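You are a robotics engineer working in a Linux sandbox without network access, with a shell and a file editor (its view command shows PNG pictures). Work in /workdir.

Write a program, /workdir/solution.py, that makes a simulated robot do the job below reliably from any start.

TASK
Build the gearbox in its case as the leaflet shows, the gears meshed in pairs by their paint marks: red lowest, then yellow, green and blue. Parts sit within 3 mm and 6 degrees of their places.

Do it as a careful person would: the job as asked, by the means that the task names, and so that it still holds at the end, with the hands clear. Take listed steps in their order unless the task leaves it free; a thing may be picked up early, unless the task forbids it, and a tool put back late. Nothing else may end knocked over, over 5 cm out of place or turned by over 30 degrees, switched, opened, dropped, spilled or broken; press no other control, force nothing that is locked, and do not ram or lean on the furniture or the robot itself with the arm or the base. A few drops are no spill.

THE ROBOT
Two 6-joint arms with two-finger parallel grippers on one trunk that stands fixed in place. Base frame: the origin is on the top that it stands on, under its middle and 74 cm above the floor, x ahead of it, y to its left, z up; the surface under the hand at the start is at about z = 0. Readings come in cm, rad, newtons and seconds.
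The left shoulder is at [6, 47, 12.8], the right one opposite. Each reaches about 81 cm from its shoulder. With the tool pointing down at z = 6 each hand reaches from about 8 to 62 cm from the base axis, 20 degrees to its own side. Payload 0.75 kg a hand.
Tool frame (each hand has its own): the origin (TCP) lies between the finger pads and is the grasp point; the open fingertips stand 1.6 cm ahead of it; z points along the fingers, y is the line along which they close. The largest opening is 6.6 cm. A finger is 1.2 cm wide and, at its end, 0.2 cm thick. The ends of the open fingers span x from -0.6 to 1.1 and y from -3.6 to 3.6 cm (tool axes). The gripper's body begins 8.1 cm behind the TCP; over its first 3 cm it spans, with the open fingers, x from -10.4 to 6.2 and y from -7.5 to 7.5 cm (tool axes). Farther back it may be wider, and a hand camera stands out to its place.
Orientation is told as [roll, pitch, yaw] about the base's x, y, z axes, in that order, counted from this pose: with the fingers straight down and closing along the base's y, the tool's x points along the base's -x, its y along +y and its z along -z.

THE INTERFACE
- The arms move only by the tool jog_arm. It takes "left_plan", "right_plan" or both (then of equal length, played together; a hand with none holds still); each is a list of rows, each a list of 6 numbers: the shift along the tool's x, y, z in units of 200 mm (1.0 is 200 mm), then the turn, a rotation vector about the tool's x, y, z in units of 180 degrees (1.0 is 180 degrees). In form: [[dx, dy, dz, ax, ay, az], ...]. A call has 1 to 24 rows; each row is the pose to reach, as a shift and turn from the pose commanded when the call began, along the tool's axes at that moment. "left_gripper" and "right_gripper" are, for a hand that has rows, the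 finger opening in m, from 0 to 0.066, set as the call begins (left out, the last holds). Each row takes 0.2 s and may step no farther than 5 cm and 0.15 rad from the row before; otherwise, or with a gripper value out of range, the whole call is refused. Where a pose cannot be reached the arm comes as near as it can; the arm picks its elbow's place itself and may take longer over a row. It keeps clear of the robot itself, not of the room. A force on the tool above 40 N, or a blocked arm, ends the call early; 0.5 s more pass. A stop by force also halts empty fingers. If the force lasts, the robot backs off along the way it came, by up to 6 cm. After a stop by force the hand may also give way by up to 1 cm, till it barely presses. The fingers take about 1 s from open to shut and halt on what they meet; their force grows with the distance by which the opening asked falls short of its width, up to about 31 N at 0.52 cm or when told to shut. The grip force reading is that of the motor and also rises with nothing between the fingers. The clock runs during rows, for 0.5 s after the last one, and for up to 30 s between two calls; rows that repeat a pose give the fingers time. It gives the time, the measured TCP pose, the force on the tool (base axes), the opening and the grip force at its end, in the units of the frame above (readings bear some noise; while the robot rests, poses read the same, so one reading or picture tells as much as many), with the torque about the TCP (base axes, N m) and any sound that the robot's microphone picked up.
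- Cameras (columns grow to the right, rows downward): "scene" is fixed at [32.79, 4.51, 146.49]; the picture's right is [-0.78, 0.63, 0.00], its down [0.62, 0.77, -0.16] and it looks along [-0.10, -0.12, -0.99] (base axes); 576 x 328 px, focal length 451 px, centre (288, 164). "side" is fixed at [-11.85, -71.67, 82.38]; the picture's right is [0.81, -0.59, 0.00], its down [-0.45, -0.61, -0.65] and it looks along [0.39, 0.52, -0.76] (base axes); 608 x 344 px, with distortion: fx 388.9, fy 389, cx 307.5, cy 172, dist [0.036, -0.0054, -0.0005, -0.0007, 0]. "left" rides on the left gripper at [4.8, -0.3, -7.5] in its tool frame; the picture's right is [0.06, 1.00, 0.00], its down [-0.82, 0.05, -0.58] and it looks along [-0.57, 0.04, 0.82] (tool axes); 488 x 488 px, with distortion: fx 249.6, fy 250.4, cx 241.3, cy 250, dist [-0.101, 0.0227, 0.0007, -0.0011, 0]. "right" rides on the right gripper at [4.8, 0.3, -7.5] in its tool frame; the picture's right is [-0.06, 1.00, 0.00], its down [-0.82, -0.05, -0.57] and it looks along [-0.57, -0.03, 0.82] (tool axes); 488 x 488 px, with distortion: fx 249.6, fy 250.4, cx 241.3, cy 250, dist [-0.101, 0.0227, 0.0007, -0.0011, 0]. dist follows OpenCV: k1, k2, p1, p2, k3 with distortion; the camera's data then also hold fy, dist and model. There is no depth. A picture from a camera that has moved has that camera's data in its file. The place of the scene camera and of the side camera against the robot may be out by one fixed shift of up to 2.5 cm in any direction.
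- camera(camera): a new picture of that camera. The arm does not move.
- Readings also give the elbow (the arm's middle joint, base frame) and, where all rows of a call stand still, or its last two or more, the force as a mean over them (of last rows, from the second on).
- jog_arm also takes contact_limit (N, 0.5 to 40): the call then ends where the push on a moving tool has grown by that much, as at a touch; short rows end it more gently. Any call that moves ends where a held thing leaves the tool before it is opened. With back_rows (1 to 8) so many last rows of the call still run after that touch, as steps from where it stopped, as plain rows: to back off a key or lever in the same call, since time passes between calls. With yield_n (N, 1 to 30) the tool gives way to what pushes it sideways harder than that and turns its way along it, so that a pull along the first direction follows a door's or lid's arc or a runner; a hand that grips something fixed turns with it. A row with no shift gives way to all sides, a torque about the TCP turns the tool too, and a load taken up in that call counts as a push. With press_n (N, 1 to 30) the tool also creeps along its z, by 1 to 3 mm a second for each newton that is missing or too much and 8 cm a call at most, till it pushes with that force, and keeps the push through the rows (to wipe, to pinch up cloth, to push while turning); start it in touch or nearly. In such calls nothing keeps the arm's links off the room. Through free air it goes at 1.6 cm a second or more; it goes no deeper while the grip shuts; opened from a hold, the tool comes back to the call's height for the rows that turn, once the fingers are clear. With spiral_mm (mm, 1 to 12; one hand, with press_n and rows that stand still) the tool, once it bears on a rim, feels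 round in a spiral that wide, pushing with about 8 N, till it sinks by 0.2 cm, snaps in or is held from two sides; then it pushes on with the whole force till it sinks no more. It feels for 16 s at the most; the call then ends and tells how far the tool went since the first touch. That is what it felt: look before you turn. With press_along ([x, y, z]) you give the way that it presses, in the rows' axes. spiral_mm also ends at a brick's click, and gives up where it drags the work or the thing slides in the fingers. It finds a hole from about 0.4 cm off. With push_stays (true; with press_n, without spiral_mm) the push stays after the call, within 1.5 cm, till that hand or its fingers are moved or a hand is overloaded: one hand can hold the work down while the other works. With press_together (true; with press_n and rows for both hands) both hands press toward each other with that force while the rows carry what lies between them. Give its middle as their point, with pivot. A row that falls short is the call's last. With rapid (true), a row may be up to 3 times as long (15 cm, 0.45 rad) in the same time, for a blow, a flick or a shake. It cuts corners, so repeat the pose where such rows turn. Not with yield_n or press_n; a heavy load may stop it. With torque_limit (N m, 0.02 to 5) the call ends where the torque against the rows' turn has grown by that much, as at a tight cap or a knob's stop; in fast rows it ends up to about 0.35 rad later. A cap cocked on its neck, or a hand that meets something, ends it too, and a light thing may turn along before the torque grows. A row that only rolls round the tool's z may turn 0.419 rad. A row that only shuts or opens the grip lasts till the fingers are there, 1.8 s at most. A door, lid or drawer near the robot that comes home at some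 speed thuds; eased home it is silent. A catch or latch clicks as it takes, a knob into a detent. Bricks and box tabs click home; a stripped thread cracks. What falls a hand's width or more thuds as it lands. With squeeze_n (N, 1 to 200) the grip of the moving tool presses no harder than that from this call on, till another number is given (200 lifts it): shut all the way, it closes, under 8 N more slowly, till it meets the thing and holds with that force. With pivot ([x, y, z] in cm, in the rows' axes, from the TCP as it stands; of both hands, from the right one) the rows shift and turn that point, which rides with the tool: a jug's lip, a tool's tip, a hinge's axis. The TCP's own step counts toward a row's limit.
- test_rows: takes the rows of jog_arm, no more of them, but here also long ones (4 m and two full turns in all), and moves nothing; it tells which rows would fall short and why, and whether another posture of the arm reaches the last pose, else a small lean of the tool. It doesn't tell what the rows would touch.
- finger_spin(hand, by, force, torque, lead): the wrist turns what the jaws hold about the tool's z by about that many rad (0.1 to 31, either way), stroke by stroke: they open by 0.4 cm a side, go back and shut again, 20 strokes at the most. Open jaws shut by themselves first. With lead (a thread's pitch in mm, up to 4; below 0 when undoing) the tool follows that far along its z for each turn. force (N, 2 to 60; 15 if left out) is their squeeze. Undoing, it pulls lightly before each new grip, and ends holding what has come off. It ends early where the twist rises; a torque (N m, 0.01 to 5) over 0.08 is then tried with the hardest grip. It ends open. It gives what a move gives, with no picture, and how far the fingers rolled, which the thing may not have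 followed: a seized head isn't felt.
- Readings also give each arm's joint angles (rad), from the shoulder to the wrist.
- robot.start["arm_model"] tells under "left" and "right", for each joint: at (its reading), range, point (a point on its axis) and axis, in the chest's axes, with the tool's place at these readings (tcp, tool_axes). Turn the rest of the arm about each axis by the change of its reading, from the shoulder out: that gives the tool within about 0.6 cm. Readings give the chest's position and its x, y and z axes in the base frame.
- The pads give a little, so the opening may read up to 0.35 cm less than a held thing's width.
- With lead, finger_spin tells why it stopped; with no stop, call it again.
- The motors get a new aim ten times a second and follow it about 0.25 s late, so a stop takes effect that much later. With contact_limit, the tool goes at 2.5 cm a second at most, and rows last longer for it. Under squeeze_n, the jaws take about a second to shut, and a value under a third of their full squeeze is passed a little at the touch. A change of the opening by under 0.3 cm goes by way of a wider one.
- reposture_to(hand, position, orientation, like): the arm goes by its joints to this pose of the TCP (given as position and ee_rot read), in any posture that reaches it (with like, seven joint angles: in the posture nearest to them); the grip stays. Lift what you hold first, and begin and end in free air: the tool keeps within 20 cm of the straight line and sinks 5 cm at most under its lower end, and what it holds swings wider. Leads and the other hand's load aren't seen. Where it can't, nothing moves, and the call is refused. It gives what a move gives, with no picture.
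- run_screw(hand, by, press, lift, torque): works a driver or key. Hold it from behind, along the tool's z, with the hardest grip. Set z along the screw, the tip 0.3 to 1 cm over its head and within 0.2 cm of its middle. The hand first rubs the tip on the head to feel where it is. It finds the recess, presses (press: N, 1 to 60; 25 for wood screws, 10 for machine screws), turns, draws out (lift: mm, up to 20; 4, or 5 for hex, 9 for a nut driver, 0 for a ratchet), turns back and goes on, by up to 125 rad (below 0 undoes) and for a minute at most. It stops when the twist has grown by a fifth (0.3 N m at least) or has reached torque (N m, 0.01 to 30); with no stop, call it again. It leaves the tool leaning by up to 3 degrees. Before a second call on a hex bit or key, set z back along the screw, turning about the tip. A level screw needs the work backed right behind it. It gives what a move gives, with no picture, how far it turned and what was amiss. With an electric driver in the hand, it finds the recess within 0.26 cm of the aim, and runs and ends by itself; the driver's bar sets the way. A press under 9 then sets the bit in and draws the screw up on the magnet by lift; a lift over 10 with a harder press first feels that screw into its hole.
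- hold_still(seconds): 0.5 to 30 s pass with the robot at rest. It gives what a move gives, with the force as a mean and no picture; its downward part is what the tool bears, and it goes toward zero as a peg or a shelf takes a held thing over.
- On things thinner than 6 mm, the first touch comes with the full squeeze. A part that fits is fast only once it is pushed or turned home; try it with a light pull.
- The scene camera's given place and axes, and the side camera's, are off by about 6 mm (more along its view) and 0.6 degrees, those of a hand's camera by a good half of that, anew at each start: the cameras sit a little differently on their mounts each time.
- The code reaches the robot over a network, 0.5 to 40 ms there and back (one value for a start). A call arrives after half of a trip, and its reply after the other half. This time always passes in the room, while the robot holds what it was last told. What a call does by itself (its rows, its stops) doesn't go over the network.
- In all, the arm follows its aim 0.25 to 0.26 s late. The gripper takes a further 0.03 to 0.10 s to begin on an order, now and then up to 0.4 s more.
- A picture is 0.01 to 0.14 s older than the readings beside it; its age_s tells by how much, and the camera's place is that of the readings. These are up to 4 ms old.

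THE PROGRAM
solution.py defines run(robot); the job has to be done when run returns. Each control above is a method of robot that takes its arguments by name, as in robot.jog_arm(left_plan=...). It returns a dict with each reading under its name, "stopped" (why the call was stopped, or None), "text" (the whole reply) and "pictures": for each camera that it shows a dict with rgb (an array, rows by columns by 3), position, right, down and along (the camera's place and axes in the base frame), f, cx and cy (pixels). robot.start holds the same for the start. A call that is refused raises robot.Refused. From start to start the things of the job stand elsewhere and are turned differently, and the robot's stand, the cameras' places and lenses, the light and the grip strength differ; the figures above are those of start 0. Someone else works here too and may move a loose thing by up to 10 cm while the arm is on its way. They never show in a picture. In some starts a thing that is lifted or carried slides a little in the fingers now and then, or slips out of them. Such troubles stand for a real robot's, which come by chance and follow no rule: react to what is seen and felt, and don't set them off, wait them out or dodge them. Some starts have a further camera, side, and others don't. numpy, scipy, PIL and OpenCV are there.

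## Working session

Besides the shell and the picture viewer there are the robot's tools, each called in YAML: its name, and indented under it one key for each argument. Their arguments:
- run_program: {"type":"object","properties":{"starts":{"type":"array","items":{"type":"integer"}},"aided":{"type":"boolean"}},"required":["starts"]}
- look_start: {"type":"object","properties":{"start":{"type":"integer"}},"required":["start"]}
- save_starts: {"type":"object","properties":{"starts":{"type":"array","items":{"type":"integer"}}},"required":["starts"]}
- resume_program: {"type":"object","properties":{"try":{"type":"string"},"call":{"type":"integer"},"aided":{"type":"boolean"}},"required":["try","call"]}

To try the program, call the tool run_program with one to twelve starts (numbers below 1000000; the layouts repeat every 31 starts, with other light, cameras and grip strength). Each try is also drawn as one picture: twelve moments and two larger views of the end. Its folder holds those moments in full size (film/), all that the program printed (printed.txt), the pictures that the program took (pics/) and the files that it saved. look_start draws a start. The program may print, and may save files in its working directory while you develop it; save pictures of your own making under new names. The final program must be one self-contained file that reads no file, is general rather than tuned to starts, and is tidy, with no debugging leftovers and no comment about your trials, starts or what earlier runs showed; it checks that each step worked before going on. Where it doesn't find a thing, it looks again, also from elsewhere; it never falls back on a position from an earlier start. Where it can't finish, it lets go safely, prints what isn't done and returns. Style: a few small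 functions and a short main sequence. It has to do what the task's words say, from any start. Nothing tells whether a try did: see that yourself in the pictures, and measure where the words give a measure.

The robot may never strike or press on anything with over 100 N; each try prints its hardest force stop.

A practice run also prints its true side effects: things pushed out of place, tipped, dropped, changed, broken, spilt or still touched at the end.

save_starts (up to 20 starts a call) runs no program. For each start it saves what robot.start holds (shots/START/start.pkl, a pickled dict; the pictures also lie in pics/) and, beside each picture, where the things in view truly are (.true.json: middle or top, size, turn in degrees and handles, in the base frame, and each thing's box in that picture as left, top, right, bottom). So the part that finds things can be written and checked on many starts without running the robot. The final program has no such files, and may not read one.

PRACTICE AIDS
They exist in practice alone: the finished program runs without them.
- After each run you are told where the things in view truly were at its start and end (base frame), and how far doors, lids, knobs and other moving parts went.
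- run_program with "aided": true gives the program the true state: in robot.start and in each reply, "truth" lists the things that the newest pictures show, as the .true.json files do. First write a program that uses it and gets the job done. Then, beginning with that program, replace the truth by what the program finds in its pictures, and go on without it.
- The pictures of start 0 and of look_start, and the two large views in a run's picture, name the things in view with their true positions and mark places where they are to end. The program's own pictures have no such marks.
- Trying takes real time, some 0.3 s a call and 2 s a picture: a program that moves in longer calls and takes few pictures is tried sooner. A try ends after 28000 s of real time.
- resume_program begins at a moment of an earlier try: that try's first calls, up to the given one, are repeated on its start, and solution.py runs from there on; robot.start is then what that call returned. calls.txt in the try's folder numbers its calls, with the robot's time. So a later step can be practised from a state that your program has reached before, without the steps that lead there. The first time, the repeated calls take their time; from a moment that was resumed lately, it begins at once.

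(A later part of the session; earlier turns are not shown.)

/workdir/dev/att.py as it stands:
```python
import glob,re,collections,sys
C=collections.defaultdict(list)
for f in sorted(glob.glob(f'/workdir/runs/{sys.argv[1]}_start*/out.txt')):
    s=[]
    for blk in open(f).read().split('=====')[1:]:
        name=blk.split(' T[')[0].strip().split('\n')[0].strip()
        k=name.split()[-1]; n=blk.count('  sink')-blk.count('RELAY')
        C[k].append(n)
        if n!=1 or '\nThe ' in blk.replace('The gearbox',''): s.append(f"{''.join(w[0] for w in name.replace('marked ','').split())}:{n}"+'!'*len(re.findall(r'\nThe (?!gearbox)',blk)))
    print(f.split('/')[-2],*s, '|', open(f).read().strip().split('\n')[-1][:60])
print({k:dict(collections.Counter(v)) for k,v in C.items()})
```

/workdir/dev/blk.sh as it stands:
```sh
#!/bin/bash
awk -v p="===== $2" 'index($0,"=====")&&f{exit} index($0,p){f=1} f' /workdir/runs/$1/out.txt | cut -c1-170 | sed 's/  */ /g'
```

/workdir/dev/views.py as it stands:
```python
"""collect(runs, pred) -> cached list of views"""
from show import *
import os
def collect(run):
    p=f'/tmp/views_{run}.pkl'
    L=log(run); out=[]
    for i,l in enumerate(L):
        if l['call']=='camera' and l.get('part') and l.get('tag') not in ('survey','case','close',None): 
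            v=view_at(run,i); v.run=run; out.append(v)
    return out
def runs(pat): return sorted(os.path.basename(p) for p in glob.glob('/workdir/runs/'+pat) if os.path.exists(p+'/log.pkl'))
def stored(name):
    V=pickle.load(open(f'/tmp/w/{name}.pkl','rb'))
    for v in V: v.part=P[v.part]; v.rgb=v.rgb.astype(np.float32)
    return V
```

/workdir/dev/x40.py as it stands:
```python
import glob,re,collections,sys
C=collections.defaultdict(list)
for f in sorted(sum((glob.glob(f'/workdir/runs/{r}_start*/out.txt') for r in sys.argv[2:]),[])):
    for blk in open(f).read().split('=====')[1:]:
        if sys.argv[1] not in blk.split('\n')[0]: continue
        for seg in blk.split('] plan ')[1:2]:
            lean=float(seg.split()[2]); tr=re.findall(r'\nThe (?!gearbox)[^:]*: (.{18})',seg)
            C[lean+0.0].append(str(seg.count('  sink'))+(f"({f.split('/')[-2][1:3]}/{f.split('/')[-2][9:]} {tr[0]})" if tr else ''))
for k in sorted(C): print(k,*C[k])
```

```bash
cd /workdir/dev; python3 x40.py washer 033 034 035 2>&1 | tail -80; python3 att.py 035
```

```text
0.0 1 1 1
0.1 1(33/59 the right hand doe) 0(33/60 the fingers shut o) 1(33/62 the right hand doe) 1(33/66 the right hand doe) 1 1(33/90 the right hand doe) 1 1 1 1 1 1 1 1 1 1 1 1 1 1
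0.2 5(33/66 it cannot be put t) 1 1 1 1 1 1 1 2(35/174 it is not to be se)
0.3 2 1 1 1 1 1 1 1 1 1 1 1 1 1 1 1 1
0.4 1 1 1 1 1 1
0.5 1 1 1 1
0.6 3 1 1 1 1 2(35/183 the left hand does)
035_start155 sd:2 | The gearbox is built.
035_start158 lbb:4! | The gearbox is built.
035_start160 rig:1! | The gearbox is built.
035_start163 lbb:1! is:2 yog:1! | The gearbox is built.
035_start168 | The gearbox is built.
035_start169 | The gearbox is built.
035_start172 is:2! | The gearbox is built.
035_start174 yog:1! ssw:2!! | Stopped, as the small shaft washer could not be fitted. Not 
035_start175 | The gearbox is built.
035_start178 lbb:3 is:2 rog:0!!!! | The red marked output gear: the right arm was stopped (out o
035_start182 rig:7!! rog:1! gig:4 | The gearbox is built.
035_start183 ssw:3! | The gearbox is built.
{'bearing': {1: 22, 4: 1, 3: 1}, 'shaft': {1: 21, 2: 3}, 'gear': {1: 87, 0: 1, 7: 1, 4: 1}, 'washer': {1: 19, 2: 1, 3: 1}, 'drum': {2: 1, 1: 9}, 'plate': {1: 10}}
```

```bash
cd /workdir/dev; cat spy.py wrap.py resume.py x_lost.py states.py offl.py
```

```text
# ---- development logging (wrappers only)
def _ab(n): return ''.join(w[0] for w in n.replace('marked ', '').split())
_S = dict(bench=None, part=None, stage='')
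def _say(*a): print(f"[{ROBOT.n} {getattr(ROBOT, 'last', {}).get('clock', 0):.0f}s]", *a)
def _true(part=None):
    t = ROBOT.truth((part or _S['part']).name)
    return f"T{t['centre']} tilt {t['tilt']} z{t['foot_top_z']}" if t else ''
def _spy(name, after=None, before=None, owner=None, stage=None):
    f = getattr(owner, name) if owner else globals()[name]
    def g(*a, **k):
        old = _S['stage']; _S['stage'] = stage or old
        if before: before(*a, **k)
        try: r = f(*a, **k)
        finally: _S['stage'] = old
        if after: after(r, *a, **k)
        return r
    setattr(owner, name, g) if owner else globals().__setitem__(name, g)
def _state():
    b = _S['bench']
    return dict(case=b.case, arms=[dict(offsets=a.offsets.copy(), mount_error=a.mount_error.copy(), white=a.white, sag=a.sag.copy(), aim=a.aim.copy(), held=a.held) for a in b.arms],
                places={p.name: q for p, q in b.places.items()}, holders={p.name: q for p, q in b.holders.items()}, built=[p.name for p in b.built], leaflet=_S.get('leaflet'))
def _install(b, p):
    _S.update(part=p, bench=b); ROBOT.tag(begin=p.name, state=_state()); _say('=====', p.name, _true())
_spy('calibrate', lambda r, b: _say('case', b.case[:2, 3]), lambda b: _S.update(bench=b), stage='case')
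_spy('seek', stage='close'); _spy('right_way_round', lambda r, b, p: _say('drum', r[0][:3, 3], r[0][:3, 2], r[1], _true(DRUM)), stage='ends'); _spy('look_around', stage='survey'); _spy('pick', stage='hover'); _spy('close_on', stage='closed'); _spy('fit', stage='fit')
_spy('find_leaflet', lambda r, *a: _S.update(leaflet=r))
_spy('look', lambda r, arm: ROBOT.tag(tag=_S['stage'] if arm.part or _S['stage'] != 'fit' else 'after', part=_S['part'] and _S['part'].name, state=_state()), owner=Arm)
_spy('install', lambda r, b, p: _say('DONE', _ab(p.name), _true()), _install)
_spy('find_part', lambda r, v, p, c, h, o: _say('find', _ab(p.name), 'at', c, len(v), '%.2f' % r[0], *([r[1][:3, 3], r[1][:3, 2]] if r[0] else []), _true(p)))
_spy('survey', lambda r, b, *a: _say('stock; off:', [(_ab(p.name), b.places[p][:3, 3] if p in b.places else None) for p in PARTS if p not in b.places or ROBOT.truth(p.name) and norm(b.places[p][:2, 3] - ROBOT.truth(p.name)['centre'][:2]) > (4.5 if p is PLATE else 1.8)]))
_spy('plan', lambda r, *a: _say('plan', r[0].arm.side, 'lean %.1f roll %.1f cost %.1f' % (np.arcsin(r[0].grasp[2, 0]), r[0].arm.inverse(r[0].goal @ r[0].grasp)[5], r[0].cost), 'home' if r[1] else 'RELAY'))
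def _bp(r, views, faces, pose, shifts, turns=(), centre=None, tries=0):
    if _S['stage'] in ('hover', 'closed', 'fit', 'plumb', 'ends'):
        c = pose[:3, 3] if centre is None else centre; F = shift(c) @ turn(2, heading(views[0].tool[:3, 1]) - np.pi / 2)
        d = between(F, r[1] @ inv(pose) @ F); print('      see', _S['stage'], round(r[0], 2), d[:3], d[3:] if norm(d[3:]) > 1e-4 else '')
_spy('best_pose', _bp); _spy('check_plumb', stage='plumb')
_spy('settle', lambda r, arm, goal, within, point=PINCH: _say('  settle', ROBOT.n - _S['n'] - 1, apply(arm.pose, point) - apply(goal, point), _true()), lambda *a, **k: _S.update(n=ROBOT.n), Arm)
_spy('stir', lambda r, arm, *a: arm.part and _S.setdefault('zs', []).append((arm.pose @ arm.held)[2, 3]), owner=Arm)
_spy('grip', lambda r, arm, w: w == 0 and _say('  closed', arm.width, _true()), owner=Arm)
_spy('sink', lambda r, arm, goal, *a: _say('  sink', np.array(_S['zs']) - goal[2], _true()), lambda *a: _S.update(zs=[]))
class _Abort(Exception): pass
def _eh(b, p):
    _S[p] = _S.get(p, 0) + 1
    if _S[p] >= 4: raise _Abort()
_spy('back_off', None, _eh)


class Logged:
    def __init__(s, robot):
        s.robot, s.start, s.Refused, s.log, s.n = robot, robot.start, robot.Refused, [dict(call='start', r=robot.start)], 0
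        s.last = robot.start
    def __getattr__(s, name):
        def call(**kw):
            r = getattr(s.robot, name)(**kw); s.n += 1
            s.log.append(dict(call=name, kw=kw, r=r))
            if name != 'camera': s.last = r
            return r
        return call
    def tag(s, **kw): s.log[-1].update(kw)
    def truth(s, name):
        for l in s.log[::-1]:
            for t in l['r'].get('truth', []):
                if t['name'] == name: return t
_run = run
def run(robot):
    import pickle
    global ROBOT
    np.set_printoptions(precision=2, suppress=True, linewidth=200)
    ROBOT = Logged(robot)
    import contextlib
    try:
        with open('out.txt', 'w') as f, contextlib.redirect_stdout(f): _run(ROBOT)
    except _Abort: pass
    finally: pickle.dump(ROBOT.log, open('log.pkl', 'wb'))


def restore(robot, key=None):
    import pickle
    D = pickle.load(open('/workdir/dev/states.pkl', 'rb'))
    key = key or min(D, key=lambda k: norm(np.r_[D[k]['left'], D[k]['right']] - np.r_[robot.start['left_position'], robot.start['right_position']]) + 0.001 * abs(D[k]['clock'] - robot.start['clock']))
    d, now = D[key], robot.start; print('resuming', key, d['part'])
    robot.start = d['start']; bench = Bench(robot); robot.start = now; s = d['state']
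    for arm, k in zip(bench.arms, s['arms']):
        arm.offsets, arm.mount_error, arm.white, arm.sag, arm.aim = k['offsets'], k['mount_error'], k['white'], k['sag'], k['aim']; arm.read(now)
    P = {p.name: p for p in PARTS + EMPTY_BLOCKS}
    bench.case = s['case']; bench.fixtures += [wall(s['case']), *columns(s['case'], CASE_SOLIDS), tent(s['leaflet'])]; _S.update(leaflet=s['leaflet'], bench=bench)
    bench.places = {P[k]: v for k, v in s['places'].items()}; bench.holders = {P[k]: v for k, v in s['holders'].items()}; bench.built = [P[k] for k in s['built']]
    return bench, P[d['part']]


def run(robot):
    if 'left_position' not in robot.start: robot.start = robot.hold_still(seconds=0.5)
    bench, part = restore(robot, KEY); _S['part'] = part
    bench.busy = min(bench.arms, key=lambda arm: norm((arm.pose - bench.case)[:2, 3]))
    for arm in bench.arms: arm.aim = arm.motors if arm is bench.busy else arm.inverse(post(arm, 0.1, 26, 24)) - arm.offsets + arm.sag
    back_off(bench, part)
    try: install(bench, part)
    except Trouble as t: print(t)
KEY = ('030_start56', 449)
"""states.py RUNPAT: bench states at each part's begin, by clock -> /workdir/dev/states.pkl"""
from views import *
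p='/workdir/dev/states.pkl'; D=pickle.load(open(p,'rb')) if os.path.exists(p) else {}
for run in runs(sys.argv[1]+'*'):
    L=log(run); s0=dict(L[0]['r']); s0['pictures']={k:{a:b for a,b in v.items() if a!='rgb'} for k,v in s0['pictures'].items()}; out=[]
    for i,l in enumerate(L):
        if l['call']=='jog_arm': last=l['r']
        if 'begin' in l: D[(run,i)]=dict(clock=last['clock'],left=last['left_position'],right=last['right_position'],start=s0,state=l['state'],part=l['begin']); out.append(''.join(w[0] for w in l['begin'].replace('marked ','').split())+':%d'%i)
    print(run,*out)
pickle.dump(D,open(p,'wb'))
import pickle, numpy as np, sol
from sol import *
np.set_printoptions(precision=2,suppress=True,linewidth=200)
class R: pass
def bench_at(run,i):
    d=pickle.load(open('/workdir/dev/states.pkl','rb'))[(run,i)]; r=R(); r.start=d['start']; bench=Bench(r); s=d['state']
    for arm,k in zip(bench.arms,s['arms']): arm.offsets,arm.mount_error,arm.white,arm.sag,arm.aim=k['offsets'],k['mount_error'],k['white'],k['sag'],k['aim']; arm.motors=arm.aim-arm.sag
    P={p.name:p for p in PARTS+EMPTY_BLOCKS}
    bench.case=s['case']; bench.fixtures+=[wall(s['case']),*columns(s['case'],CASE_SOLIDS),tent(s['leaflet'])]
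    bench.places={P[k]:v for k,v in s['places'].items()}; bench.holders={P[k]:v for k,v in s['holders'].items()}; bench.built=[P[k] for k in s['built']]
    return bench
```

```bash
cd /workdir/dev; ./blk.sh 035_start172 "input shaft" | cut -c1-220 | head -70
```

```text
[204 329s] ===== input shaft T[38.1, 21.3, 7.0] tilt 0 z[0.4, 13.6]
[204 329s] plan left lean -0.1 roll 0.3 cost 0.1 home
 see hover 0.88 [ 0.03 0.08 -0. ] 
 see hover 0.88 [ 0. -0. -0.] 
[211 342s] settle 2 [-0.04 0.04 0.22] T[38.1, 21.3, 7.0] tilt 0 z[0.4, 13.6]
 see hover 0.88 [-0.13 -0. 0.26] 
 see hover 0.87 [ 0.01 -0.01 0. ] 
[214 346s] settle 1 [-0. 0.08 0.03] T[38.1, 21.3, 7.0] tilt 0 z[0.4, 13.6]
 see hover 0.84 [ 0.11 0.05 -0.23] 
 see hover 0.82 [-0.01 -0. -0. ] 
[217 348s] settle 1 [ 0.07 -0.04 0.02] T[38.1, 21.3, 7.0] tilt 0 z[0.4, 13.6]
 see hover 0.84 [ 0.01 -0. 0. ] 
 see hover 0.84 [-0. 0. -0.] 
[219 350s] closed 1.42 T[38.1, 21.3, 7.0] tilt 0 z[0.4, 13.6]
 see hover 0.38 [-0.03 0.21 -1.05] 
The input shaft: it is not in the fingers as it should be.
[222 352s] closed 1.42 T[37.6, 21.6, 8.4] tilt 0 z[1.8, 15.0]
[228 363s] settle 3 [-0.03 -0.01 0.08] T[18.9, 23.9, 6.6] tilt 4 z[0.0, 13.3]
[235 377s] sink [ 1.86 1.46 1.15 0.65 0.2 -0.64] T[18.9, 23.8, 6.6] tilt 4 z[0.0, 13.3]
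[237 380s] plan left lean -0.1 roll 0.3 cost 0.1 home
 see hover 0.85 [0.72 0.3 0. ] 
 see hover 0.85 [-0. -0. 0.] 
[244 390s] settle 3 [ 0.01 0.11 -0. ] T[19.1, 23.5, 6.6] tilt 0 z[0.0, 13.2]
 see hover 0.85 [ 0.06 0.01 -0.07] 
 see hover 0.86 [ 0.01 -0. 0. ] 
[247 393s] settle 1 [-0.03 -0.01 -0.03] T[19.1, 23.5, 6.6] tilt 0 z[0.0, 13.2]
 see hover 0.81 [-0.15 -0.01 0.24] 
 see hover 0.74 [0.01 0. 0. ] 
[250 396s] settle 1 [-0.12 -0.05 0.01] T[19.1, 23.5, 6.6] tilt 0 z[0.0, 13.2]
 see hover 0.78 [-0.01 0. 0.01] 
 see hover 0.73 [0. 0.01 0. ] 
[252 398s] closed 1.42 T[19.0, 23.5, 6.6] tilt 1 z[0.0, 13.2]
 see hover 0.82 [-0. -0.02 -0.04] 
 see fit 0.82 [-0. 0.01 -0. ] 
 see plumb 0.76 [ 0. 0.01 -0.01] [ 0. -0. 0.]
[261 408s] settle 2 [ 0.01 0.04 -0.38] T[27.0, 7.1, 12.5] tilt 0 z[5.9, 19.1]
[271 428s] sink [3.91 3.55 3.18 2.8 2.48 1.69 0.92 0.04 0.04] T[27.0, 7.2, 8.4] tilt 0 z[1.8, 15.0]
 see fit 0.69 [-0.05 0.09 0. ] 
[274 431s] DONE is T[27.0, 7.2, 8.4] tilt 0 z[1.8, 15.0]
```

```bash
cd /workdir/dev; ./blk.sh 035_start182 "red marked input gear" | cut -c1-220 | head -90; ./blk.sh 035_start182 "green marked input gear" | cut -c1-220 | head -50
```

```text
[235 364s] ===== red marked input gear T[30.5, 0.1, 0.9] tilt 0 z[0.0, 1.7]
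[235 364s] plan left lean -0.7 roll 0.5 cost 3.5 home
 see hover 0.97 [ 0.19 0.05 -0.04] 
[242 379s] settle 2 [-0.03 -0.13 0.09] T[30.5, 0.1, 0.9] tilt 0 z[0.0, 1.7]
 see hover 0.96 [ 0.14 0. -0.04] 
[245 382s] settle 1 [-0.09 0.01 0.06] T[30.5, 0.1, 0.9] tilt 0 z[0.0, 1.7]
 see hover 0.86 [0.14 0.01 0.01] 
[247 383s] closed 3.44 T[30.5, 0.1, 0.9] tilt 0 z[0.0, 1.7]
 see hover 0.24 [-0.37 0.01 -0.58] 
 see hover 0.26 [-0.12 -0.11 -0.5 ] [ 0.01 -0.18 0. ]
 see hover 0.3 [-0.41 0.54 -0.42] [ 0.01 -0.27 0.01]
The red marked input gear: it is not in the fingers as it should be.
[272 415s] find rig at [30.42 0.75 0. ] 7 0.84 [28.93 0.93 0.02] [0. 0. 1.] T[28.7, 1.0, 0.9] tilt 0 z[0.0, 1.7]
[272 415s] plan right lean -0.3 roll 2.6 cost 3.1 home
 see hover 0.97 [0.13 0.36 0.06] 
[278 450s] settle 1 [ 0.12 0.19 -0.06] T[28.7, 1.0, 0.9] tilt 0 z[0.0, 1.7]
 see hover 0.97 [-0.01 0.05 0.04] 
[284 459s] settle 4 [0.08 0.01 0.12] T[28.7, 1.0, 0.9] tilt 0 z[0.0, 1.7]
 see hover 0.97 [-0.02 0.01 0.04] 
[286 460s] closed 3.44 T[28.7, 1.0, 0.9] tilt 0 z[0.0, 1.7]
 see hover 0.96 [-0.05 0.03 0.03] 
 see hover 0.96 [-0.06 0.03 0.03] [ 0. 0.01 -0. ]
 see hover 0.96 [-0.07 0.03 0.04] [ 0. 0.01 -0. ]
 see fit 0.95 [ 0.02 0. -0.02] 
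 see fit 0.96 [-0.07 0.01 0.05] [-0. 0.02 -0. ]
 see fit 0.96 [-0.03 0.01 0.02] [ 0.01 0.02 -0. ]
[293 471s] settle 2 [-0.01 -0.04 -0.19] T[31.9, -12.6, 16.7] tilt 0 z[15.9, 17.6]
[312 510s] sink [10.32 9.92 9.37 8.97 7.99 7.27 6.24 5.19 4.23 3.44 2.43 1.55 0.72 0.52 0.52 0.52 0.5 0.5 ] T[32.0, -12.8, 6.6] tilt 1 z[5.7, 7.5]
 see fit 0.96 [ 0.02 0. -0.02] 
 see fit 0.96 [-0.06 0.01 0.05] [-0. 0.02 0. ]
 see fit 0.96 [-0.05 0.01 0.05] [-0. 0.02 0. ]
 see fit 0.95 [-0.01 -0. 0.01] 
 see fit 0.96 [-0.09 0. 0.08] [-0. 0.03 -0. ]
 see fit 0.95 [-0.06 -0. 0.05] [ 0. 0.02 -0. ]
[318 517s] settle 1 [-0.07 0.02 -0.13] T[31.8, -12.6, 16.8] tilt 0 z[15.9, 17.7]
[337 556s] sink [10.3 10.11 9.56 9.22 8.87 7.85 6.93 5.92 4.85 4.1 3.18 2.33 1.4 0.55 0.52 0.51 0.5 0.52] T[32.0, -12.8, 6.6] tilt 1 z[5.7, 7.5]
 see fit 0.96 [-0.01 -0. 0. ] 
 see fit 0.96 [-0.09 0.01 0.07] [-0.01 0.02 0. ]
 see fit 0.96 [-0.06 0.01 0.05] [-0.01 0.02 0. ]
 see fit 0.95 [ 0.01 0. -0.01] 
 see fit 0.96 [-0.07 0.01 0.06] [-0.01 0.03 -0. ]
 see fit 0.96 [-0.06 0.01 0.05] [-0. 0.02 -0. ]
[343 563s] settle 1 [0.11 0.02 0.05] T[32.0, -12.7, 17.0] tilt 0 z[16.1, 17.9]
[362 602s] sink [10.41 10.18 9.82 9.38 9.04 8.11 7.1 6.21 5.25 4.15 3.31 2.34 1.51 0.63 0.53 0.52 0.52 0.49] T[32.0, -12.8, 6.6] tilt 2 z[5.6, 7.5]
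 see fit 0.96 [-0.01 0. 0. ] 
 see fit 0.96 [-0.09 0. 0.07] [-0. 0.02 0. ]
 see fit 0.96 [-0.07 0. 0.06] [-0. 0.02 0. ]
 see fit 0.95 [ 0.01 -0. -0. ] 
 see fit 0.96 [-0.07 0. 0.07] [-0. 0.03 0. ]
 see fit 0.96 [-0.03 -0. 0.04] [-0. 0.02 0. ]
[368 610s] settle 1 [-0.04 0.04 -0.04] T[32.0, -12.4, 16.9] tilt 0 z[16.1, 17.8]
[388 651s] sink [10.57 10.1 9.81 9.81 9.79 8.68 7.61 6.8 5.72 4.8 3.69 2.9 2. 1.12 0.51 0.51 0.53 0.52 0.51] T[32.0, -12.8, 6.6] tilt 1 z[5.7, 7.
 see fit 0.96 [-0.12 0.01 0.12] 
 see fit 0.96 [-0.1 0.01 0.1 ] [-0. -0.01 -0. ]
 see fit 0.96 [-0.1 0.01 0.1 ] [-0.01 -0.01 -0. ]
 see fit 0.96 [-0.02 -0. 0.01] 
 see fit 0.96 [-0. -0. -0.] [-0. -0.01 0. ]
 see fit 0.96 [ 0. -0. -0.01] [-0. -0.01 0. ]
[394 658s] settle 1 [ 0.04 -0.01 0.23] T[31.7, -12.8, 17.1] tilt 1 z[16.2, 18.0]
[413 697s] sink [10.53 10.34 9.98 9.39 8.42 7.44 6.58 5.71 4.78 3.94 2.95 2.1 1.24 0.64 0.64 0.63 0.64 0.64] T[32.0, -12.9, 6.6] tilt 1 z[5.7, 7.5]
 see fit 0.96 [ 0.03 -0. -0.02] 
 see fit 0.96 [ 0.03 0. -0.02] [-0.01 0. 0. ]
 see fit 0.96 [ 0.01 0. -0. ] [-0.01 0. 0. ]
The red marked input gear: it does not go home.
[416 700s] closed 3.44 T[32.0, -12.8, 16.5] tilt 1 z[15.6, 17.4]
[420 708s] settle 1 [-0.09 -0.1 0.04] T[18.0, -6.5, 1.8] tilt 2 z[0.9, 2.7]
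[425 717s] sink [1.95 1.61 1.25 1.21] T[18.1, -6.2, 0.9] tilt 1 z[0.0, 1.8]
[427 719s] plan right lean -0.4 roll 2.5 cost 2.6 home
 see hover 0.97 [0.26 0.23 0.07] 
[432 726s] settle 1 [ 0.09 -0.07 0.21] T[18.1, -6.2, 0.9] tilt 0 z[0.0, 1.7]
 see hover 0.95 [-0.09 0.08 0.07] 
[436 732s] settle 2 [-0.03 0.05 0.07] T[18.1, -6.2, 0.9] tilt 0 z[0.0, 1.7]
 see hover 0.96 [-0. -0.01 0.03] 
[438 733s] closed 3.44 T[18.1, -6.3, 0.9] tilt 0 z[0.0, 1.7]
 see hover 0.95 [ 0.05 0.03 -0.01] 
 see hover 0.95 [-0.06 0.04 0.07] [-0.01 0.03 -0. ]
 see hover 0.95 [-0.09 0.04 0.1 ] [-0.01 0.03 -0. ]
 see fit 0.94 [ 0.06 0. -0.03] 
 see fit 0.94 [0.01 0. 0. ] [-0.01 0.01 0. ]
 see fit 0.94 [ 0.04 0.01 -0.02] [-0.01 0.01 0. ]
[445 745s] settle 2 [ 0.01 0.09 -0.01] T[31.9, -12.5, 16.9] tilt 0 z[16.0, 17.7]
[461 778s] sink [10.43 9.87 9.47 9.09 8.23 7.34 6.3 5.51 4.27 3.53 2.6 1.59 0.61 0.06 0.05] T[31.9, -12.8, 6.1] tilt 1 z[5.2, 7.0]
 see fit 0.64 [0.11 0.01 0. ] 
[464 782s] DONE rig T[32.0, -12.8, 6.1] tilt 0 z[5.2, 6.9]
[615 1030s] ===== green marked input gear T[32.9, 14.8, 0.9] tilt 0 z[0.0, 1.7]
[615 1030s] plan right lean -0.5 roll -1.1 cost 1.8 home
 see hover 0.96 [ 0.55 -0.48 0.18] 
[621 1041s] settle 1 [-0.06 -0.07 0.01] T[32.9, 14.8, 0.9] tilt 0 z[0.0, 1.7]
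 see hover 0.96 [0.01 0.06 0.01] 
[624 1044s] settle 1 [-0.02 -0.01 0.09] T[32.9, 14.8, 0.9] tilt 0 z[0.0, 1.7]
 see hover 0.95 [0.04 0.01 0.03] 
[626 1045s] closed 4.66 T[33.0, 14.8, 0.9] tilt 0 z[0.0, 1.7]
 see hover 0.94 [ 0.06 0.02 -0.01] 
 see hover 0.95 [ 0.09 0.02 -0.03] [-0.02 -0. -0. ]
 see hover 0.95 [-0.01 0.03 0.03] [-0.02 0.01 0. ]
 see fit 0.93 [ 0.07 0.01 -0.05] 
 see fit 0.93 [-0.06 0.02 0.02] [-0.01 0.02 -0. ]
 see fit 0.93 [-0.03 0.02 0.01] [-0.01 0.02 -0. ]
[633 1057s] settle 2 [ 0.08 -0.05 0.11] T[32.1, -13.3, 17.1] tilt 0 z[16.3, 18.0]
[642 1075s] sink [7.21 6.84 6.45 6.33 6.32 6.34 6.32 6.31] T[32.2, -13.2, 15.9] tilt 3 z[14.9, 16.9]
 see fit 0.92 [ 0. -0. -0.] 
 see fit 0.93 [-0.1 0.01 0.04] [-0.01 0.01 -0. ]
 see fit 0.93 [-0.08 0.01 0.04] [-0.01 0.01 -0. ]
 see fit 0.93 [ 0.01 -0. -0. ] 
 see fit 0.93 [-0.11 0.01 0.06] [-0.01 0.02 0. ]
 see fit 0.93 [-0.1 0.01 0.05] [-0.01 0.01 0. ]
[648 1080s] settle 1 [-0.04 -0.09 -0.21] T[32.0, -13.3, 16.9] tilt 0 z[16.0, 17.7]
[656 1096s] sink [7.18 6.66 6.45 6.31 6.3 6.29 6.31] T[32.1, -13.1, 15.9] tilt 2 z[14.9, 16.8]
 see fit 0.93 [-0.01 0. -0.01] 
 see fit 0.93 [-0.19 0.01 0.09] [-0.01 0.02 -0. ]
 see fit 0.93 [-0.13 0.01 0.05] [-0.01 0.02 -0. ]
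 see fit 0.93 [-0.06 0. 0.03] 
 see fit 0.93 [-0.1 0.01 0.05] [-0.01 0.02 0. ]
 see fit 0.93 [-0.17 0.01 0.09] [-0.01 0.02 0. ]
[662 1101s] settle 1 [ 0.04 -0.01 0.23] T[32.1, -13.3, 17.2] tilt 0 z[16.4, 18.1]
[671 1119s] sink [7.25 6.84 6.48 6.32 6.34 6.34 6.35 6.33] T[32.2, -13.2, 15.9] tilt 3 z[14.9, 16.8]
 see fit 0.92 [ 0.06 -0.01 -0.03] 
 see fit 0.93 [-0.11 0.01 0.05] [-0.01 0.02 0. ]
 see fit 0.93 [-0.08 0.01 0.04] [-0.01 0.02 0. ]
 see fit 0.93 [-0.03 0.01 0.02] 
 see fit 0.93 [-0.12 0.02 0.06] [-0.01 0.01 0. ]
 see fit 0.93 [-0.16 0.02 0.08] [-0.01 0.02 0. ]
[677 1124s] settle 1 [-0. 0.07 -0.17] T[32.2, -13.0, 16.8] tilt 0 z[16.0, 17.7]
[692 1154s] sink [ 7.08 6.59 6.32 6.34 6.32 5.27 4.46 3.66 2.82 2.03 1.27 0.52 -0.06 -0.07] T[32.0, -12.9, 9.5] tilt 1 z[8.6, 10.4]
 see fit 0.64 [0.11 0.03 0. ] 
[695 1158s] DONE gig T[32.0, -12.9, 9.5] tilt 0 z[8.6, 10.3]
```

```bash
cd /workdir/dev; cat x18.py; python3 x18.py 035_start172 'input shaft' 217 237; cat show.py; python3 show.py 035_start172:218,221
```

```text
"""x18.py RUN name a b: truth of a part, tool position, force per call"""
from views import *
L=log(sys.argv[1]); T={}
for i,l in enumerate(L[:int(sys.argv[4])]):
    T.update({t['name']:t for t in l['r'].get('truth',[])})
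    if i<int(sys.argv[3]): continue
    t=T[sys.argv[2]]
    if l['call']!='jog_arm': print(i,'cam',l.get('tag')); continue
    s='left' if 'left_plan' in l['kw'] else 'right'; r=l['r']
    print(i,s,len(l['kw'][s+'_plan']),r[s+'_position'],r[s+'_wrist_force'],r[s+'_width'],t['centre'],t['tilt'],(r['stopped'] or '')[:60])
217 left 8 [38.31, 20.68, 12.35] [0.1, 0.0, 1.8] 3.68 [38.1, 21.3, 7.0] 0 
218 cam hover
219 left 1 [38.26, 20.67, 12.34] [-1.6, 1.0, -0.3] 1.42 [38.1, 21.3, 7.0] 0 
220 left 6 [38.05, 20.84, 16.14] [-0.6, 0.2, -6.2] 1.42 [37.6, 21.6, 8.3] 0 
221 cam hover
222 left 1 [38.06, 20.82, 16.21] [-0.2, 0.0, -6.1] 1.42 [37.6, 21.6, 8.4] 0 
223 left 3 [37.8, 20.97, 17.88] [-1.5, 0.6, -5.7] 1.42 [37.3, 21.7, 10.1] 1 
224 left 10 [19.0, 23.15, 16.02] [4.4, -4.0, 0.9] 1.42 [18.9, 23.9, 8.2] 3 
225 left 2 [19.21, 22.72, 14.47] [2.7, -1.6, 12.3] 1.42 [19.1, 23.6, 6.6] 1 
226 left 8 [19.2, 22.62, 14.32] [0.4, 0.1, 16.1] 1.42 [19.1, 23.5, 6.6] 1 
227 left 8 [19.03, 23.01, 13.51] [1.9, -4.3, 14.6] 1.42 [19.0, 23.8, 6.6] 3 
228 left 8 [18.84, 23.28, 13.12] [0.9, -1.3, 16.7] 1.42 [18.9, 23.9, 6.6] 4 
229 left 8 [18.8, 23.26, 12.8] [0.4, -2.0, 17.7] 1.42 [18.8, 23.9, 6.6] 4 
230 left 8 [18.84, 23.21, 12.4] [0.3, -0.9, 18.7] 1.42 [18.9, 23.9, 6.6] 4 
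231 left 8 [18.87, 23.17, 12.09] [2.0, -4.1, 19.7] 1.42 [18.9, 23.9, 6.6] 4 
232 left 8 [18.73, 23.34, 11.59] [0.0, -1.2, 18.7] 1.42 [18.8, 24.0, 6.6] 5 
233 left 8 [18.75, 23.31, 11.14] [0.9, -2.1, 17.1] 1.42 [18.8, 24.0, 6.6] 5 
234 left 8 [18.85, 23.09, 10.3] [1.5, -3.5, 19.5] 1.42 [18.9, 23.8, 6.6] 4 
235 left 1 [18.86, 23.1, 10.3] [-1.2, 1.0, 16.4] 1.42 [18.9, 23.8, 6.6] 4 
236 left 1 [18.83, 23.06, 10.31] [-1.1, -2.4, 0.7] 2.21 [19.2, 23.4, 6.6] 1 
"""show.py RUN:i ... : raw pictures with the finger mask outline and the model's points."""
from common import *; import sol as S, sys
class R: pass
P={p.name:p for p in S.PARTS}
_L={}
def view_at(run,i):
    if run not in _L: _L.clear(); _L[run]=log(run)
    L=_L[run]; l=L[i]; r=R(); r.start=L[0]['r']; s=l['kw']['camera']; a=S.Arm(r,s)
    a.read([x for x in L[:i] if x['call']!='camera'][-1]['r']); k=l['state']['arms'][s=='right']
    a.offsets,a.mount_error,a.white,a.held=k['offsets'],k['mount_error'],k['white'],k['held']
    v=S.View(l['r']['pictures'][s],a); v.raw=l['r']['pictures'][s]['rgb']; v.state=l['state']; v.part=P.get(l['part']); v.tag=l['tag']; v.i=i
    v.truth={t['name']:t for x in L[:i+1] for t in x['r'].get('truth',[])}
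    return v
def draw(v,pts=None,sc=1,box=(44,0,400)):
    im=v.raw.copy(); m=np.isnan(v.rgb[...,0]).astype(np.uint8); im[(cv2.dilate(m,np.ones((3,3)))-m)>0]=(0,255,255)
    x,y,w=box; im=cv2.resize(im[y:y+w,x:x+w],None,fx=sc,fy=sc,interpolation=cv2.INTER_CUBIC)
    if pts is not None:
        for u in (v.project(pts)-[x,y]+.5)*sc-.5: cv2.circle(im,tuple(np.round(u).astype(int).tolist()),1,(0,255,0),-1)
    return im
if __name__=='__main__':
    ims=[];lab=[]
    for a in sys.argv[1:]:
        run,ii=a.split(':')
        for i in ii.split(','):
            v=view_at(run,int(i)); ims.append(draw(v)); lab.append(f'{run} {i} {v.tag}')
    mont(ims,min(4,len(ims)),labels=lab)
```

View /workdir/pics/a.png

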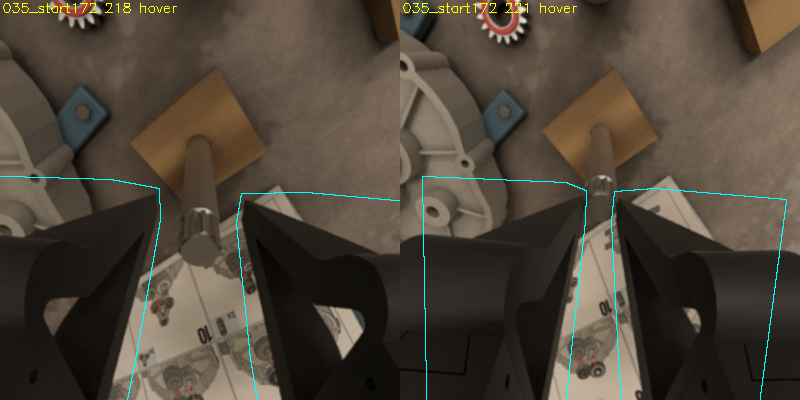

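```bash
cd /workdir/dev; cat src/30_view.py src/45_faces.py; cat views.py common.py
```

```text
# ---------------------------------------------------------------- pictures

FINGER_HULL = np.array([[0.95, -0.08, 1.8], [-0.45, -0.08, 1.8], [0.95, 0.5, 1.8], [3.1, 0.2, -3.2],
                        [3.1, 3.2, -3.2], [-3.1, 0.2, -3.2], [-3.1, 0.2, -7.0], [-3.1, 3.2, -7.0]])


def camera_pose(picture):
    pose = shift(picture["position"])
    pose[:3, :3] = Rotation.from_matrix(np.c_[picture["right"], picture["down"], picture["along"]]).as_matrix()
    return pose


class View:
    """A picture and its camera. What the fingers hide, or the frame cuts off, reads as NaN."""

    def __init__(self, picture, arm=None):
        self.arm, self.pose = arm, camera_pose(picture)
        self.focal = np.float32([picture["f"], picture.get("fy", picture["f"])])
        self.centre = np.float32([picture["cx"], picture["cy"]])
        self.lens = np.float32(picture.get("dist", np.zeros(5)))
        self.rgb = picture["rgb"].astype(np.float32)
        if arm:
            self.motors = arm.inverse(self.pose @ inv(arm.mount))
            self.locate()
            for side in (1, -1):
                corners = self.project(apply(self.tool, (FINGER_HULL + arm.width / 2 * Y) * [1, side, 1]))
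                cv2.fillConvexPoly(self.rgb, cv2.convexHull(corners.astype(np.int32)), (np.nan,) * 3)

    def locate(self):
        """Works out where the camera stood from the arm's present calibration."""
        self.tool = self.arm.forward(self.motors + self.arm.offsets)
        self.pose = self.tool @ self.arm.mount @ twist(self.arm.mount_error)

    def project(self, points):
        x, y, depth = np.moveaxis((points - self.pose[:3, 3]) @ self.pose[:3, :3], -1, 0).astype(np.float32, "C")
        depth = np.maximum(depth, 0.5 * np.sqrt(x * x + y * y) + 1e-6)
        x, y = x / depth, y / depth
        k1, k2, p1, p2, k3 = self.lens
        r = x * x + y * y
        gain = 1 + r * (k1 + r * (k2 + r * k3)) + 2 * (p1 * y + p2 * x)
        return np.stack([x * gain + p2 * r, y * gain + p1 * r], -1) * self.focal + self.centre

    def colours(self, pixels):
        return cv2.remap(self.rgb, pixels.astype(np.float32), None, cv2.INTER_LINEAR, borderValue=(np.nan,) * 3)

    def shows(self, points):
        """The share of these points that is in sight."""
        return np.isfinite(self.colours(self.project(points[None]))).mean()

    def from_above(self, centre, half, cell):
        """The level plane through centre as a square picture, and the place of each of its cells."""
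        places = square(centre, half, cell)
        return self.colours(self.project(places)), places

    def edges(self, outline, reach, tint):
        """For each point of an outline, where the tint rises most steeply along its normal.

        Returns the pixels, the normals in the picture and the steepness (0 where nothing is seen).
        """
        points, normals = outline[:, :3], outline[:, 3:]
        at = self.project(points)
        across = (self.project(points + 0.01 * np.cross(normals, Z)) - at)[:, ::-1] * [1, -1]
        across /= norm(across, axis=1, keepdims=True) + 1e-12
        across *= np.sign(np.sum(across * (self.project(points + 0.01 * normals) - at), 1, keepdims=True))
        steps = np.arange(-reach - 1.25, reach + 1.3, 0.25)
        profile = self.colours(at[:, None] + steps[:, None] * across[:, None]) @ tint
        rise = profile[:, 8:] - profile[:, :-8]
        rise[np.isnan(rise).any(1)] = 0
        best = rise[:, 1:-1].argmax(1) + 1
        before, peak, after = (rise[np.arange(len(at)), best + k] for k in (-1, 0, 1))
        offset = steps[best + 4] + np.clip((before - after) / np.minimum(before + after - 2 * peak, -1e-6), -1, 1) / 8
        return at + offset[:, None] * across, across, np.where(peak >= np.maximum(before, after), peak, 0)


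class Match:
    """The edges of a picture that lie near a thing's outline."""

    def __init__(self, view, pose, outline, reach, tint, least):
        pixels, across, steepness = view.edges(placed(pose, outline), reach, tint)
        found = steepness > least
        self.view, self.points, self.pixels, self.across = view, outline[found, :3], pixels[found], across[found]

    def misfit(self, pose):
        return np.sum((self.view.project(apply(pose, self.points)) - self.pixels) * self.across, 1)


def blur(image, sigma):
    return cv2.GaussianBlur(image, (2 * int(2 * sigma) + 1,) * 2, sigma)


def around(image, radius, count):
    """The image as read at points on a circle round each cell."""
    return np.array([np.roll(image, tuple(np.rint(-radius * spoke[:2]).astype(int)), (0, 1)) for spoke in spokes(count)])


def peaks(score, least, apart, most):
    """The cells of the highest local maxima, best first."""
    score = np.nan_to_num(score, nan=-1e9).astype(np.float32)
    rows, columns = np.nonzero((score > least) & (score == cv2.dilate(score, np.ones((2 * apart + 1,) * 2))))
    order = np.argsort(-score[rows, columns])[:most]
    return rows[order], columns[order]


def polygon(corners, z, spacing):
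    """The outline of a level polygon whose corners run anticlockwise."""
    corners = np.c_[corners, np.full(len(corners), z)]
    rows = []
    for a, b in zip(corners, np.roll(corners, -1, 0)):
        count = int(norm(b - a) / spacing) + 1
        rows += [np.r_[a + (b - a) * (k + 0.5) / count, np.cross(b - a, Z) / norm(b - a)] for k in range(count)]
    return np.array(rows)


def search_outline(view, outline, centre, half, cell, yaws):
    """The level pose at which the picture's edges best run along an outline, and how well (up to 1)."""
    image, places = view.from_above(np.r_[centre[:2], outline[0, 2]], half, cell)
    along_x, along_y = np.gradient(blur(np.log(image + 15), 0.8), axis=(0, 1))
    field = np.nan_to_num(((along_x + 1j * along_y) ** 2).mean(2))
    field /= np.abs(field) + 0.025 ** 2
    size = int(norm(outline[:, :2], axis=1).max() / cell) + 1
    best = (-1, None)
    for yaw in yaws:
        turned = placed(turn(2, yaw), outline)
        kernel = np.zeros((2 * size + 1,) * 2, complex)
        np.add.at(kernel, tuple(np.rint(turned[:, :2].T / cell).astype(int) + size), (turned[:, 3:5] @ [1, 1j]) ** 2)
        score = sum(cv2.filter2D(part(field).copy(), -1, part(kernel) / len(outline), borderType=cv2.BORDER_CONSTANT)
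                    for part in (np.real, np.imag))
        if score.max() > best[0]:
            best = score.max(), flat(*places.reshape(-1, 3)[score.argmax(), :2], yaw)
    return best



# ---------------------------------------------------------------- recognising things

HUES = {"red": 0.1, "yellow": 0.68, "green": 2.35, "blue": -2.6}


def known_mean(values):
    return np.nansum(values, 1, keepdims=True) / (np.isfinite(values).sum(1, keepdims=True, dtype=np.float32) + 1e-6)


def centred(values, strips):
    """Rows of values less the mean of their strip; 0 for what is not known."""
    strip = values.reshape(len(values) * strips, -1)
    return np.nan_to_num(strip - known_mean(strip)).reshape(values.shape)


@dataclass(eq=False)
class Face:
    """How a thing looks: points on it, how strongly each shows a tint (-1 to 1), and which way each faces."""
    tint: str
    points: np.ndarray
    values: np.ndarray
    weight: float = 1.0
    faint: float = 0.03
    normals: np.ndarray = None
    strips: int = 1

    def strength(self, view, places):
        """The tint as seen at these places: a hue, lightness, or sameness with the face's own colour."""
        rgb = view.colours(view.project(places)) / view.arm.white
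        if self.tint == "light":
            return np.log(rgb @ GREY + 0.15) / 2
        if self.tint == "plain":
            rgb = np.log(rgb + 0.15)
            rgb -= known_mean(rgb[:, self.values > 0.9])
            return 0.2 / (1 + 40 * np.sum((2 * rgb - rgb.mean(-1, keepdims=True)) ** 2, -1))
        phases = np.float32(np.arange(3) * 2 * np.pi / 3 - HUES[self.tint])
        return np.maximum(rgb @ np.cos(phases) - 1.5 * np.abs(rgb @ np.sin(phases)), 0)

    def likeness(self, view, poses):
        """For each pose, the correlation between this face and the picture; less where most of it is hidden."""
        seen = self.strength(view, apply(poses, self.points))
        if self.normals is not None:
            eyes = apply(inv(poses), view.pose[:3, 3]) - self.points.mean(0)
            seen[eyes @ self.normals.T < 0.3 * norm(eyes, axis=1, keepdims=True)] = np.nan
        values, grain = self.values + 0 * seen, self.faint ** 2 * np.isfinite(seen).sum(1) + 1e-9
        seen, values = centred(seen, self.strips), centred(values, self.strips)
        pattern = np.maximum(np.sum(values ** 2, 1), 0.4 * len(self.values) * self.values.var())
        return np.sum(seen * values, 1) / np.sqrt(pattern * (np.sum(seen ** 2, 1) + grain))

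    def candidates(self, view, centre, half):
        """The places round centre where the picture resembles this level face."""
        cell, lift = 0.16, self.points[0, 2] * Z
        places = square(centre, half, cell)
        seen, values = np.nan_to_num(self.strength(view, places + lift)), self.values - self.values.mean()
        bins = (np.arange(-32, 34) - 0.5) * cell
        even, signed = (np.histogram2d(*self.points[:, :2].T, bins, weights=w)[0] / len(values) for w in (None, values))
        spread = np.sqrt(cv2.filter2D(seen ** 2, -1, even) - cv2.filter2D(seen, -1, even) ** 2 + self.faint ** 2)
        return places[peaks(cv2.filter2D(seen, -1, signed) / values.std() / spread, 0.4, 8, 8)]


def scatter(inner, outer, z, count=200):
    """Points strewn evenly between two radii, with their radii and bearings."""
    radii, angles = np.linspace(max(inner, 0), outer, count), np.arange(count) * np.pi * (3 - 5 ** 0.5)
    return np.c_[radii * np.cos(angles), radii * np.sin(angles), np.broadcast_to(z, count)], radii, angles


def ring(tint, inner, outer, z, margin=0.3, centre=(0, 0), sign=1):
    points, radii, _ = scatter(inner - margin, outer + margin, z)
    depth = np.minimum(radii - inner, outer - radii)
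    return Face(tint, points + [*centre, 0], sign * np.clip(4 * depth / margin, -1, 1))


def rim(tint, radius, z, margin=0.28, sign=1, weight=1.0, centre=(0, 0)):
    """A round edge, with the tint outside it (1) or inside it (-1)."""
    points, radii, _ = scatter(radius - margin, radius + margin, z)
    return Face(tint, points + [*centre, 0], sign * np.clip(15 * (radii - radius), -1, 1), weight)


def joined(faces):
    return Face(faces[0].tint, np.vstack([face.points for face in faces]), np.hstack([face.values for face in faces]))


def foot_edge(radius):
    """The lower end of a rod as it shows from above."""
    face = rim("plain", radius, 0.3, 0.35, -1)
    face.normals = 9 * face.points * [1, 1, 0]
    return face


def slab(tint, length, width, pose, margin, weight=1.0):
    points = scatter(0, np.hypot(length, width) / 2 + margin, 0, 800)[0]
    depth = np.min([length / 2, width / 2] - np.abs(points[:, :2]), 1)
    near = np.abs(depth) < margin
    return Face(tint, apply(pose, points[near]), np.clip(4 * depth[near] / margin, -1, 1), weight)


def teeth(radius, count, z):
    points, _, angles = scatter(radius - 0.4, radius - 0.15, z)
    return Face("light", points, np.cos(count * angles), 0.5)


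def shade(own, beside, sign):
    """Bright steel (1) or dark steel (-1), judged against what lies beside it."""
    return Face("light", np.vstack([own, beside]), sign * np.repeat([1, -1], [len(own), len(beside)]), 0.3, 0.3)


def ridge():
    """The ridge of a washer's rest, where the washer doesn't hide it."""
    points, radii, _ = scatter(0.3, 2.2, 0, 900)
    points = points[(np.abs(points[:, 0]) < 0.85) & (np.abs(radii - 1.2) > 0.45)]
    return Face("light", points, np.clip(10 * (0.57 - np.abs(points[:, 0])), -1, 1), 0.5)


def drum_skin(ends):
    """The drum in strips that cross its two dark wavy grooves and run on that far over its dark ends."""
    z, angles = np.meshgrid(np.linspace(1.6 - ends, 8.9 + ends, 48), np.arange(16) * np.pi / 8)
    grooves = [middle + 0.42 * np.clip(2 * wave(2 * angles), -1, 1) for middle, wave in ((3.95, np.sin), (6.55, np.cos))]
    beyond = (z - np.clip(z, 1.6, 8.9)).reshape(-1, 1)
    values = np.where(beyond[:, 0], -1, np.clip(6 * (np.abs(z - grooves).min(0) - 0.27), -1, 1).ravel())
    outward = np.repeat(spokes(16), 48, 0)
    points = outward * np.where(beyond, 1.55 - np.abs(beyond), 1.9) + (z.reshape(-1, 1) - beyond) * Z
    return Face("light", points, values, 0.4, normals=np.where(beyond, np.sign(beyond) * Z, outward), strips=16)


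def best_pose(views, faces, pose, shifts, turns=(), centre=None, tries=100):
    """Narrows down on the pose at which a thing's faces fit best; returns the likeness and that pose.

    Shifts and turns (rotation vectors about the centre) are the farthest it may have moved, either way.
    """
    centre = pose[:3, 3] if centre is None else centre

    def poses(shares):
        moved = shift(centre + shares[:, len(turns):] @ shifts)
        for share, vector in zip(shares.T, turns):
            moved = moved @ twist(np.outer(share, np.r_[0, 0, 0, vector]))
        return moved @ shift(-centre) @ pose

    shares = chance.uniform(-1, 1, (3 * tries, len(shifts) + len(turns)))
    for noise in (0.15, 0.08, 0.04, 0.02, 0.01, 0.005, 0):
        tried = poses(shares)
        scores = sum(face.weight * face.likeness(view, tried) for face in faces for view in views)
        best = shares[np.argsort(0.02 * np.sum(shares ** 2, 1) - scores)[:8]]
        a, b, c = best[chance.integers(8, size=(3, tries))]
        shares = np.vstack([best, a + chance.random((tries, 1)) * (b - c) + chance.normal(0, noise, a.shape)])
    return scores.max() / len(views) / sum(face.weight for face in faces), tried[scores.argmax()]
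"""collect(runs, pred) -> cached list of views"""
from show import *
import os
def collect(run):
    p=f'/tmp/views_{run}.pkl'
    L=log(run); out=[]
    for i,l in enumerate(L):
        if l['call']=='camera' and l.get('part') and l.get('tag') not in ('survey','case','close',None): 
            v=view_at(run,i); v.run=run; out.append(v)
    return out
def runs(pat): return sorted(os.path.basename(p) for p in glob.glob('/workdir/runs/'+pat) if os.path.exists(p+'/log.pkl'))
def stored(name):
    V=pickle.load(open(f'/tmp/w/{name}.pkl','rb'))
    for v in V: v.part=P[v.part]; v.rgb=v.rgb.astype(np.float32)
    return V
import json,glob,pickle,numpy as np
def truth(s):
    T={}
    for f in glob.glob(f'/workdir/shots/{s}/pics/*.true.json'):
        for t in json.load(open(f))['things']:
            T[t['name']]=t
    return T
def start(s): return pickle.load(open(f'/workdir/shots/{s}/start.pkl','rb'))
import cv2
np.set_printoptions(precision=3,suppress=True,linewidth=200)
def proj(p,X):
    d=np.asarray(X,float)-p['position']; z=d@p['along']; x=(d@p['right'])/z; y=(d@p['down'])/z
    k=p.get('dist',np.zeros(5)); r=x*x+y*y; g=1+k[0]*r+k[1]*r*r
    x,y=x*g+2*k[2]*x*y+k[3]*(r+2*x*x),y*g+k[2]*(r+2*y*y)+2*k[3]*x*y
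    return np.stack([p['cx']+p['f']*x,p['cy']+p.get('fy',p['f'])*y],-1)
def log(run): return pickle.load(open(sorted(glob.glob(f'/workdir/runs/{run}*/log.pkl'),key=len)[0],'rb'))
def mont(ims,cols,out='/workdir/pics/a.png',labels=None):
    h=max(i.shape[0] for i in ims);w=max(i.shape[1] for i in ims)
    ims=[cv2.copyMakeBorder(np.ascontiguousarray(i),0,h-i.shape[0],0,w-i.shape[1],0) for i in ims]
    if labels is not None:
        for i,l in zip(ims,labels): cv2.putText(i,str(l),(2,12),0,0.45,(255,255,0),1)
    while len(ims)%cols: ims.append(np.zeros_like(ims[0]))
    cv2.imwrite(out,np.vstack([np.hstack(ims[i:i+cols]) for i in range(0,len(ims),cols)])[...,::-1])
def crop(im,u,half,sc):
    M=np.array([[sc,0,-(u[0]-half)*sc],[0,sc,-(u[1]-half)*sc]],float)
    return cv2.warpAffine(im,M,(int(2*half*sc),)*2,flags=cv2.INTER_CUBIC)
def plot(panels,out='/workdir/pics/a.png',W=1500,H=190):
    ims=[]
    for name,ys in panels:
        im=np.full((H,W,3),255,np.uint8); lo=min(np.nanmin(y) for y in ys); hi=max(np.nanmax(y) for y in ys)+1e-9; n=max(len(y) for y in ys)
        fy=lambda v:int(H-8-(v-lo)/(hi-lo)*(H-16)); fx=lambda k:int(45+k*(W-55)/n)
        st=10**np.floor(np.log10((hi-lo)/3)); st*= 1 if (hi-lo)/st<9 else 2 if (hi-lo)/st<18 else 5
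        for v in np.arange(np.ceil(lo/st)*st,hi,st): cv2.line(im,(40,fy(v)),(W,fy(v)),(220,220,220)); cv2.putText(im,f'{v:.3g}',(0,fy(v)+4),0,0.4,(0,0,0))
        for k in range(0,n,10): cv2.line(im,(fx(k),0),(fx(k),H),(220,220,220)); cv2.putText(im,str(k),(fx(k),H-2),0,0.3,(0,0,0))
        for y,c in zip(ys,[(200,0,0),(0,120,255),(0,160,0),(160,0,160)]):
            p=np.array([(fx(k),fy(v)) for k,v in enumerate(y) if np.isfinite(v)]); cv2.polylines(im,[p],False,c)
            for u in p: cv2.circle(im,tuple(map(int,u)),2,c,-1)
        cv2.putText(im,name,(50,14),0,0.5,(0,0,0)); cv2.line(im,(0,0),(W,0),(0,0,0)); ims.append(im)
    cv2.imwrite(out,np.vstack(ims))
```

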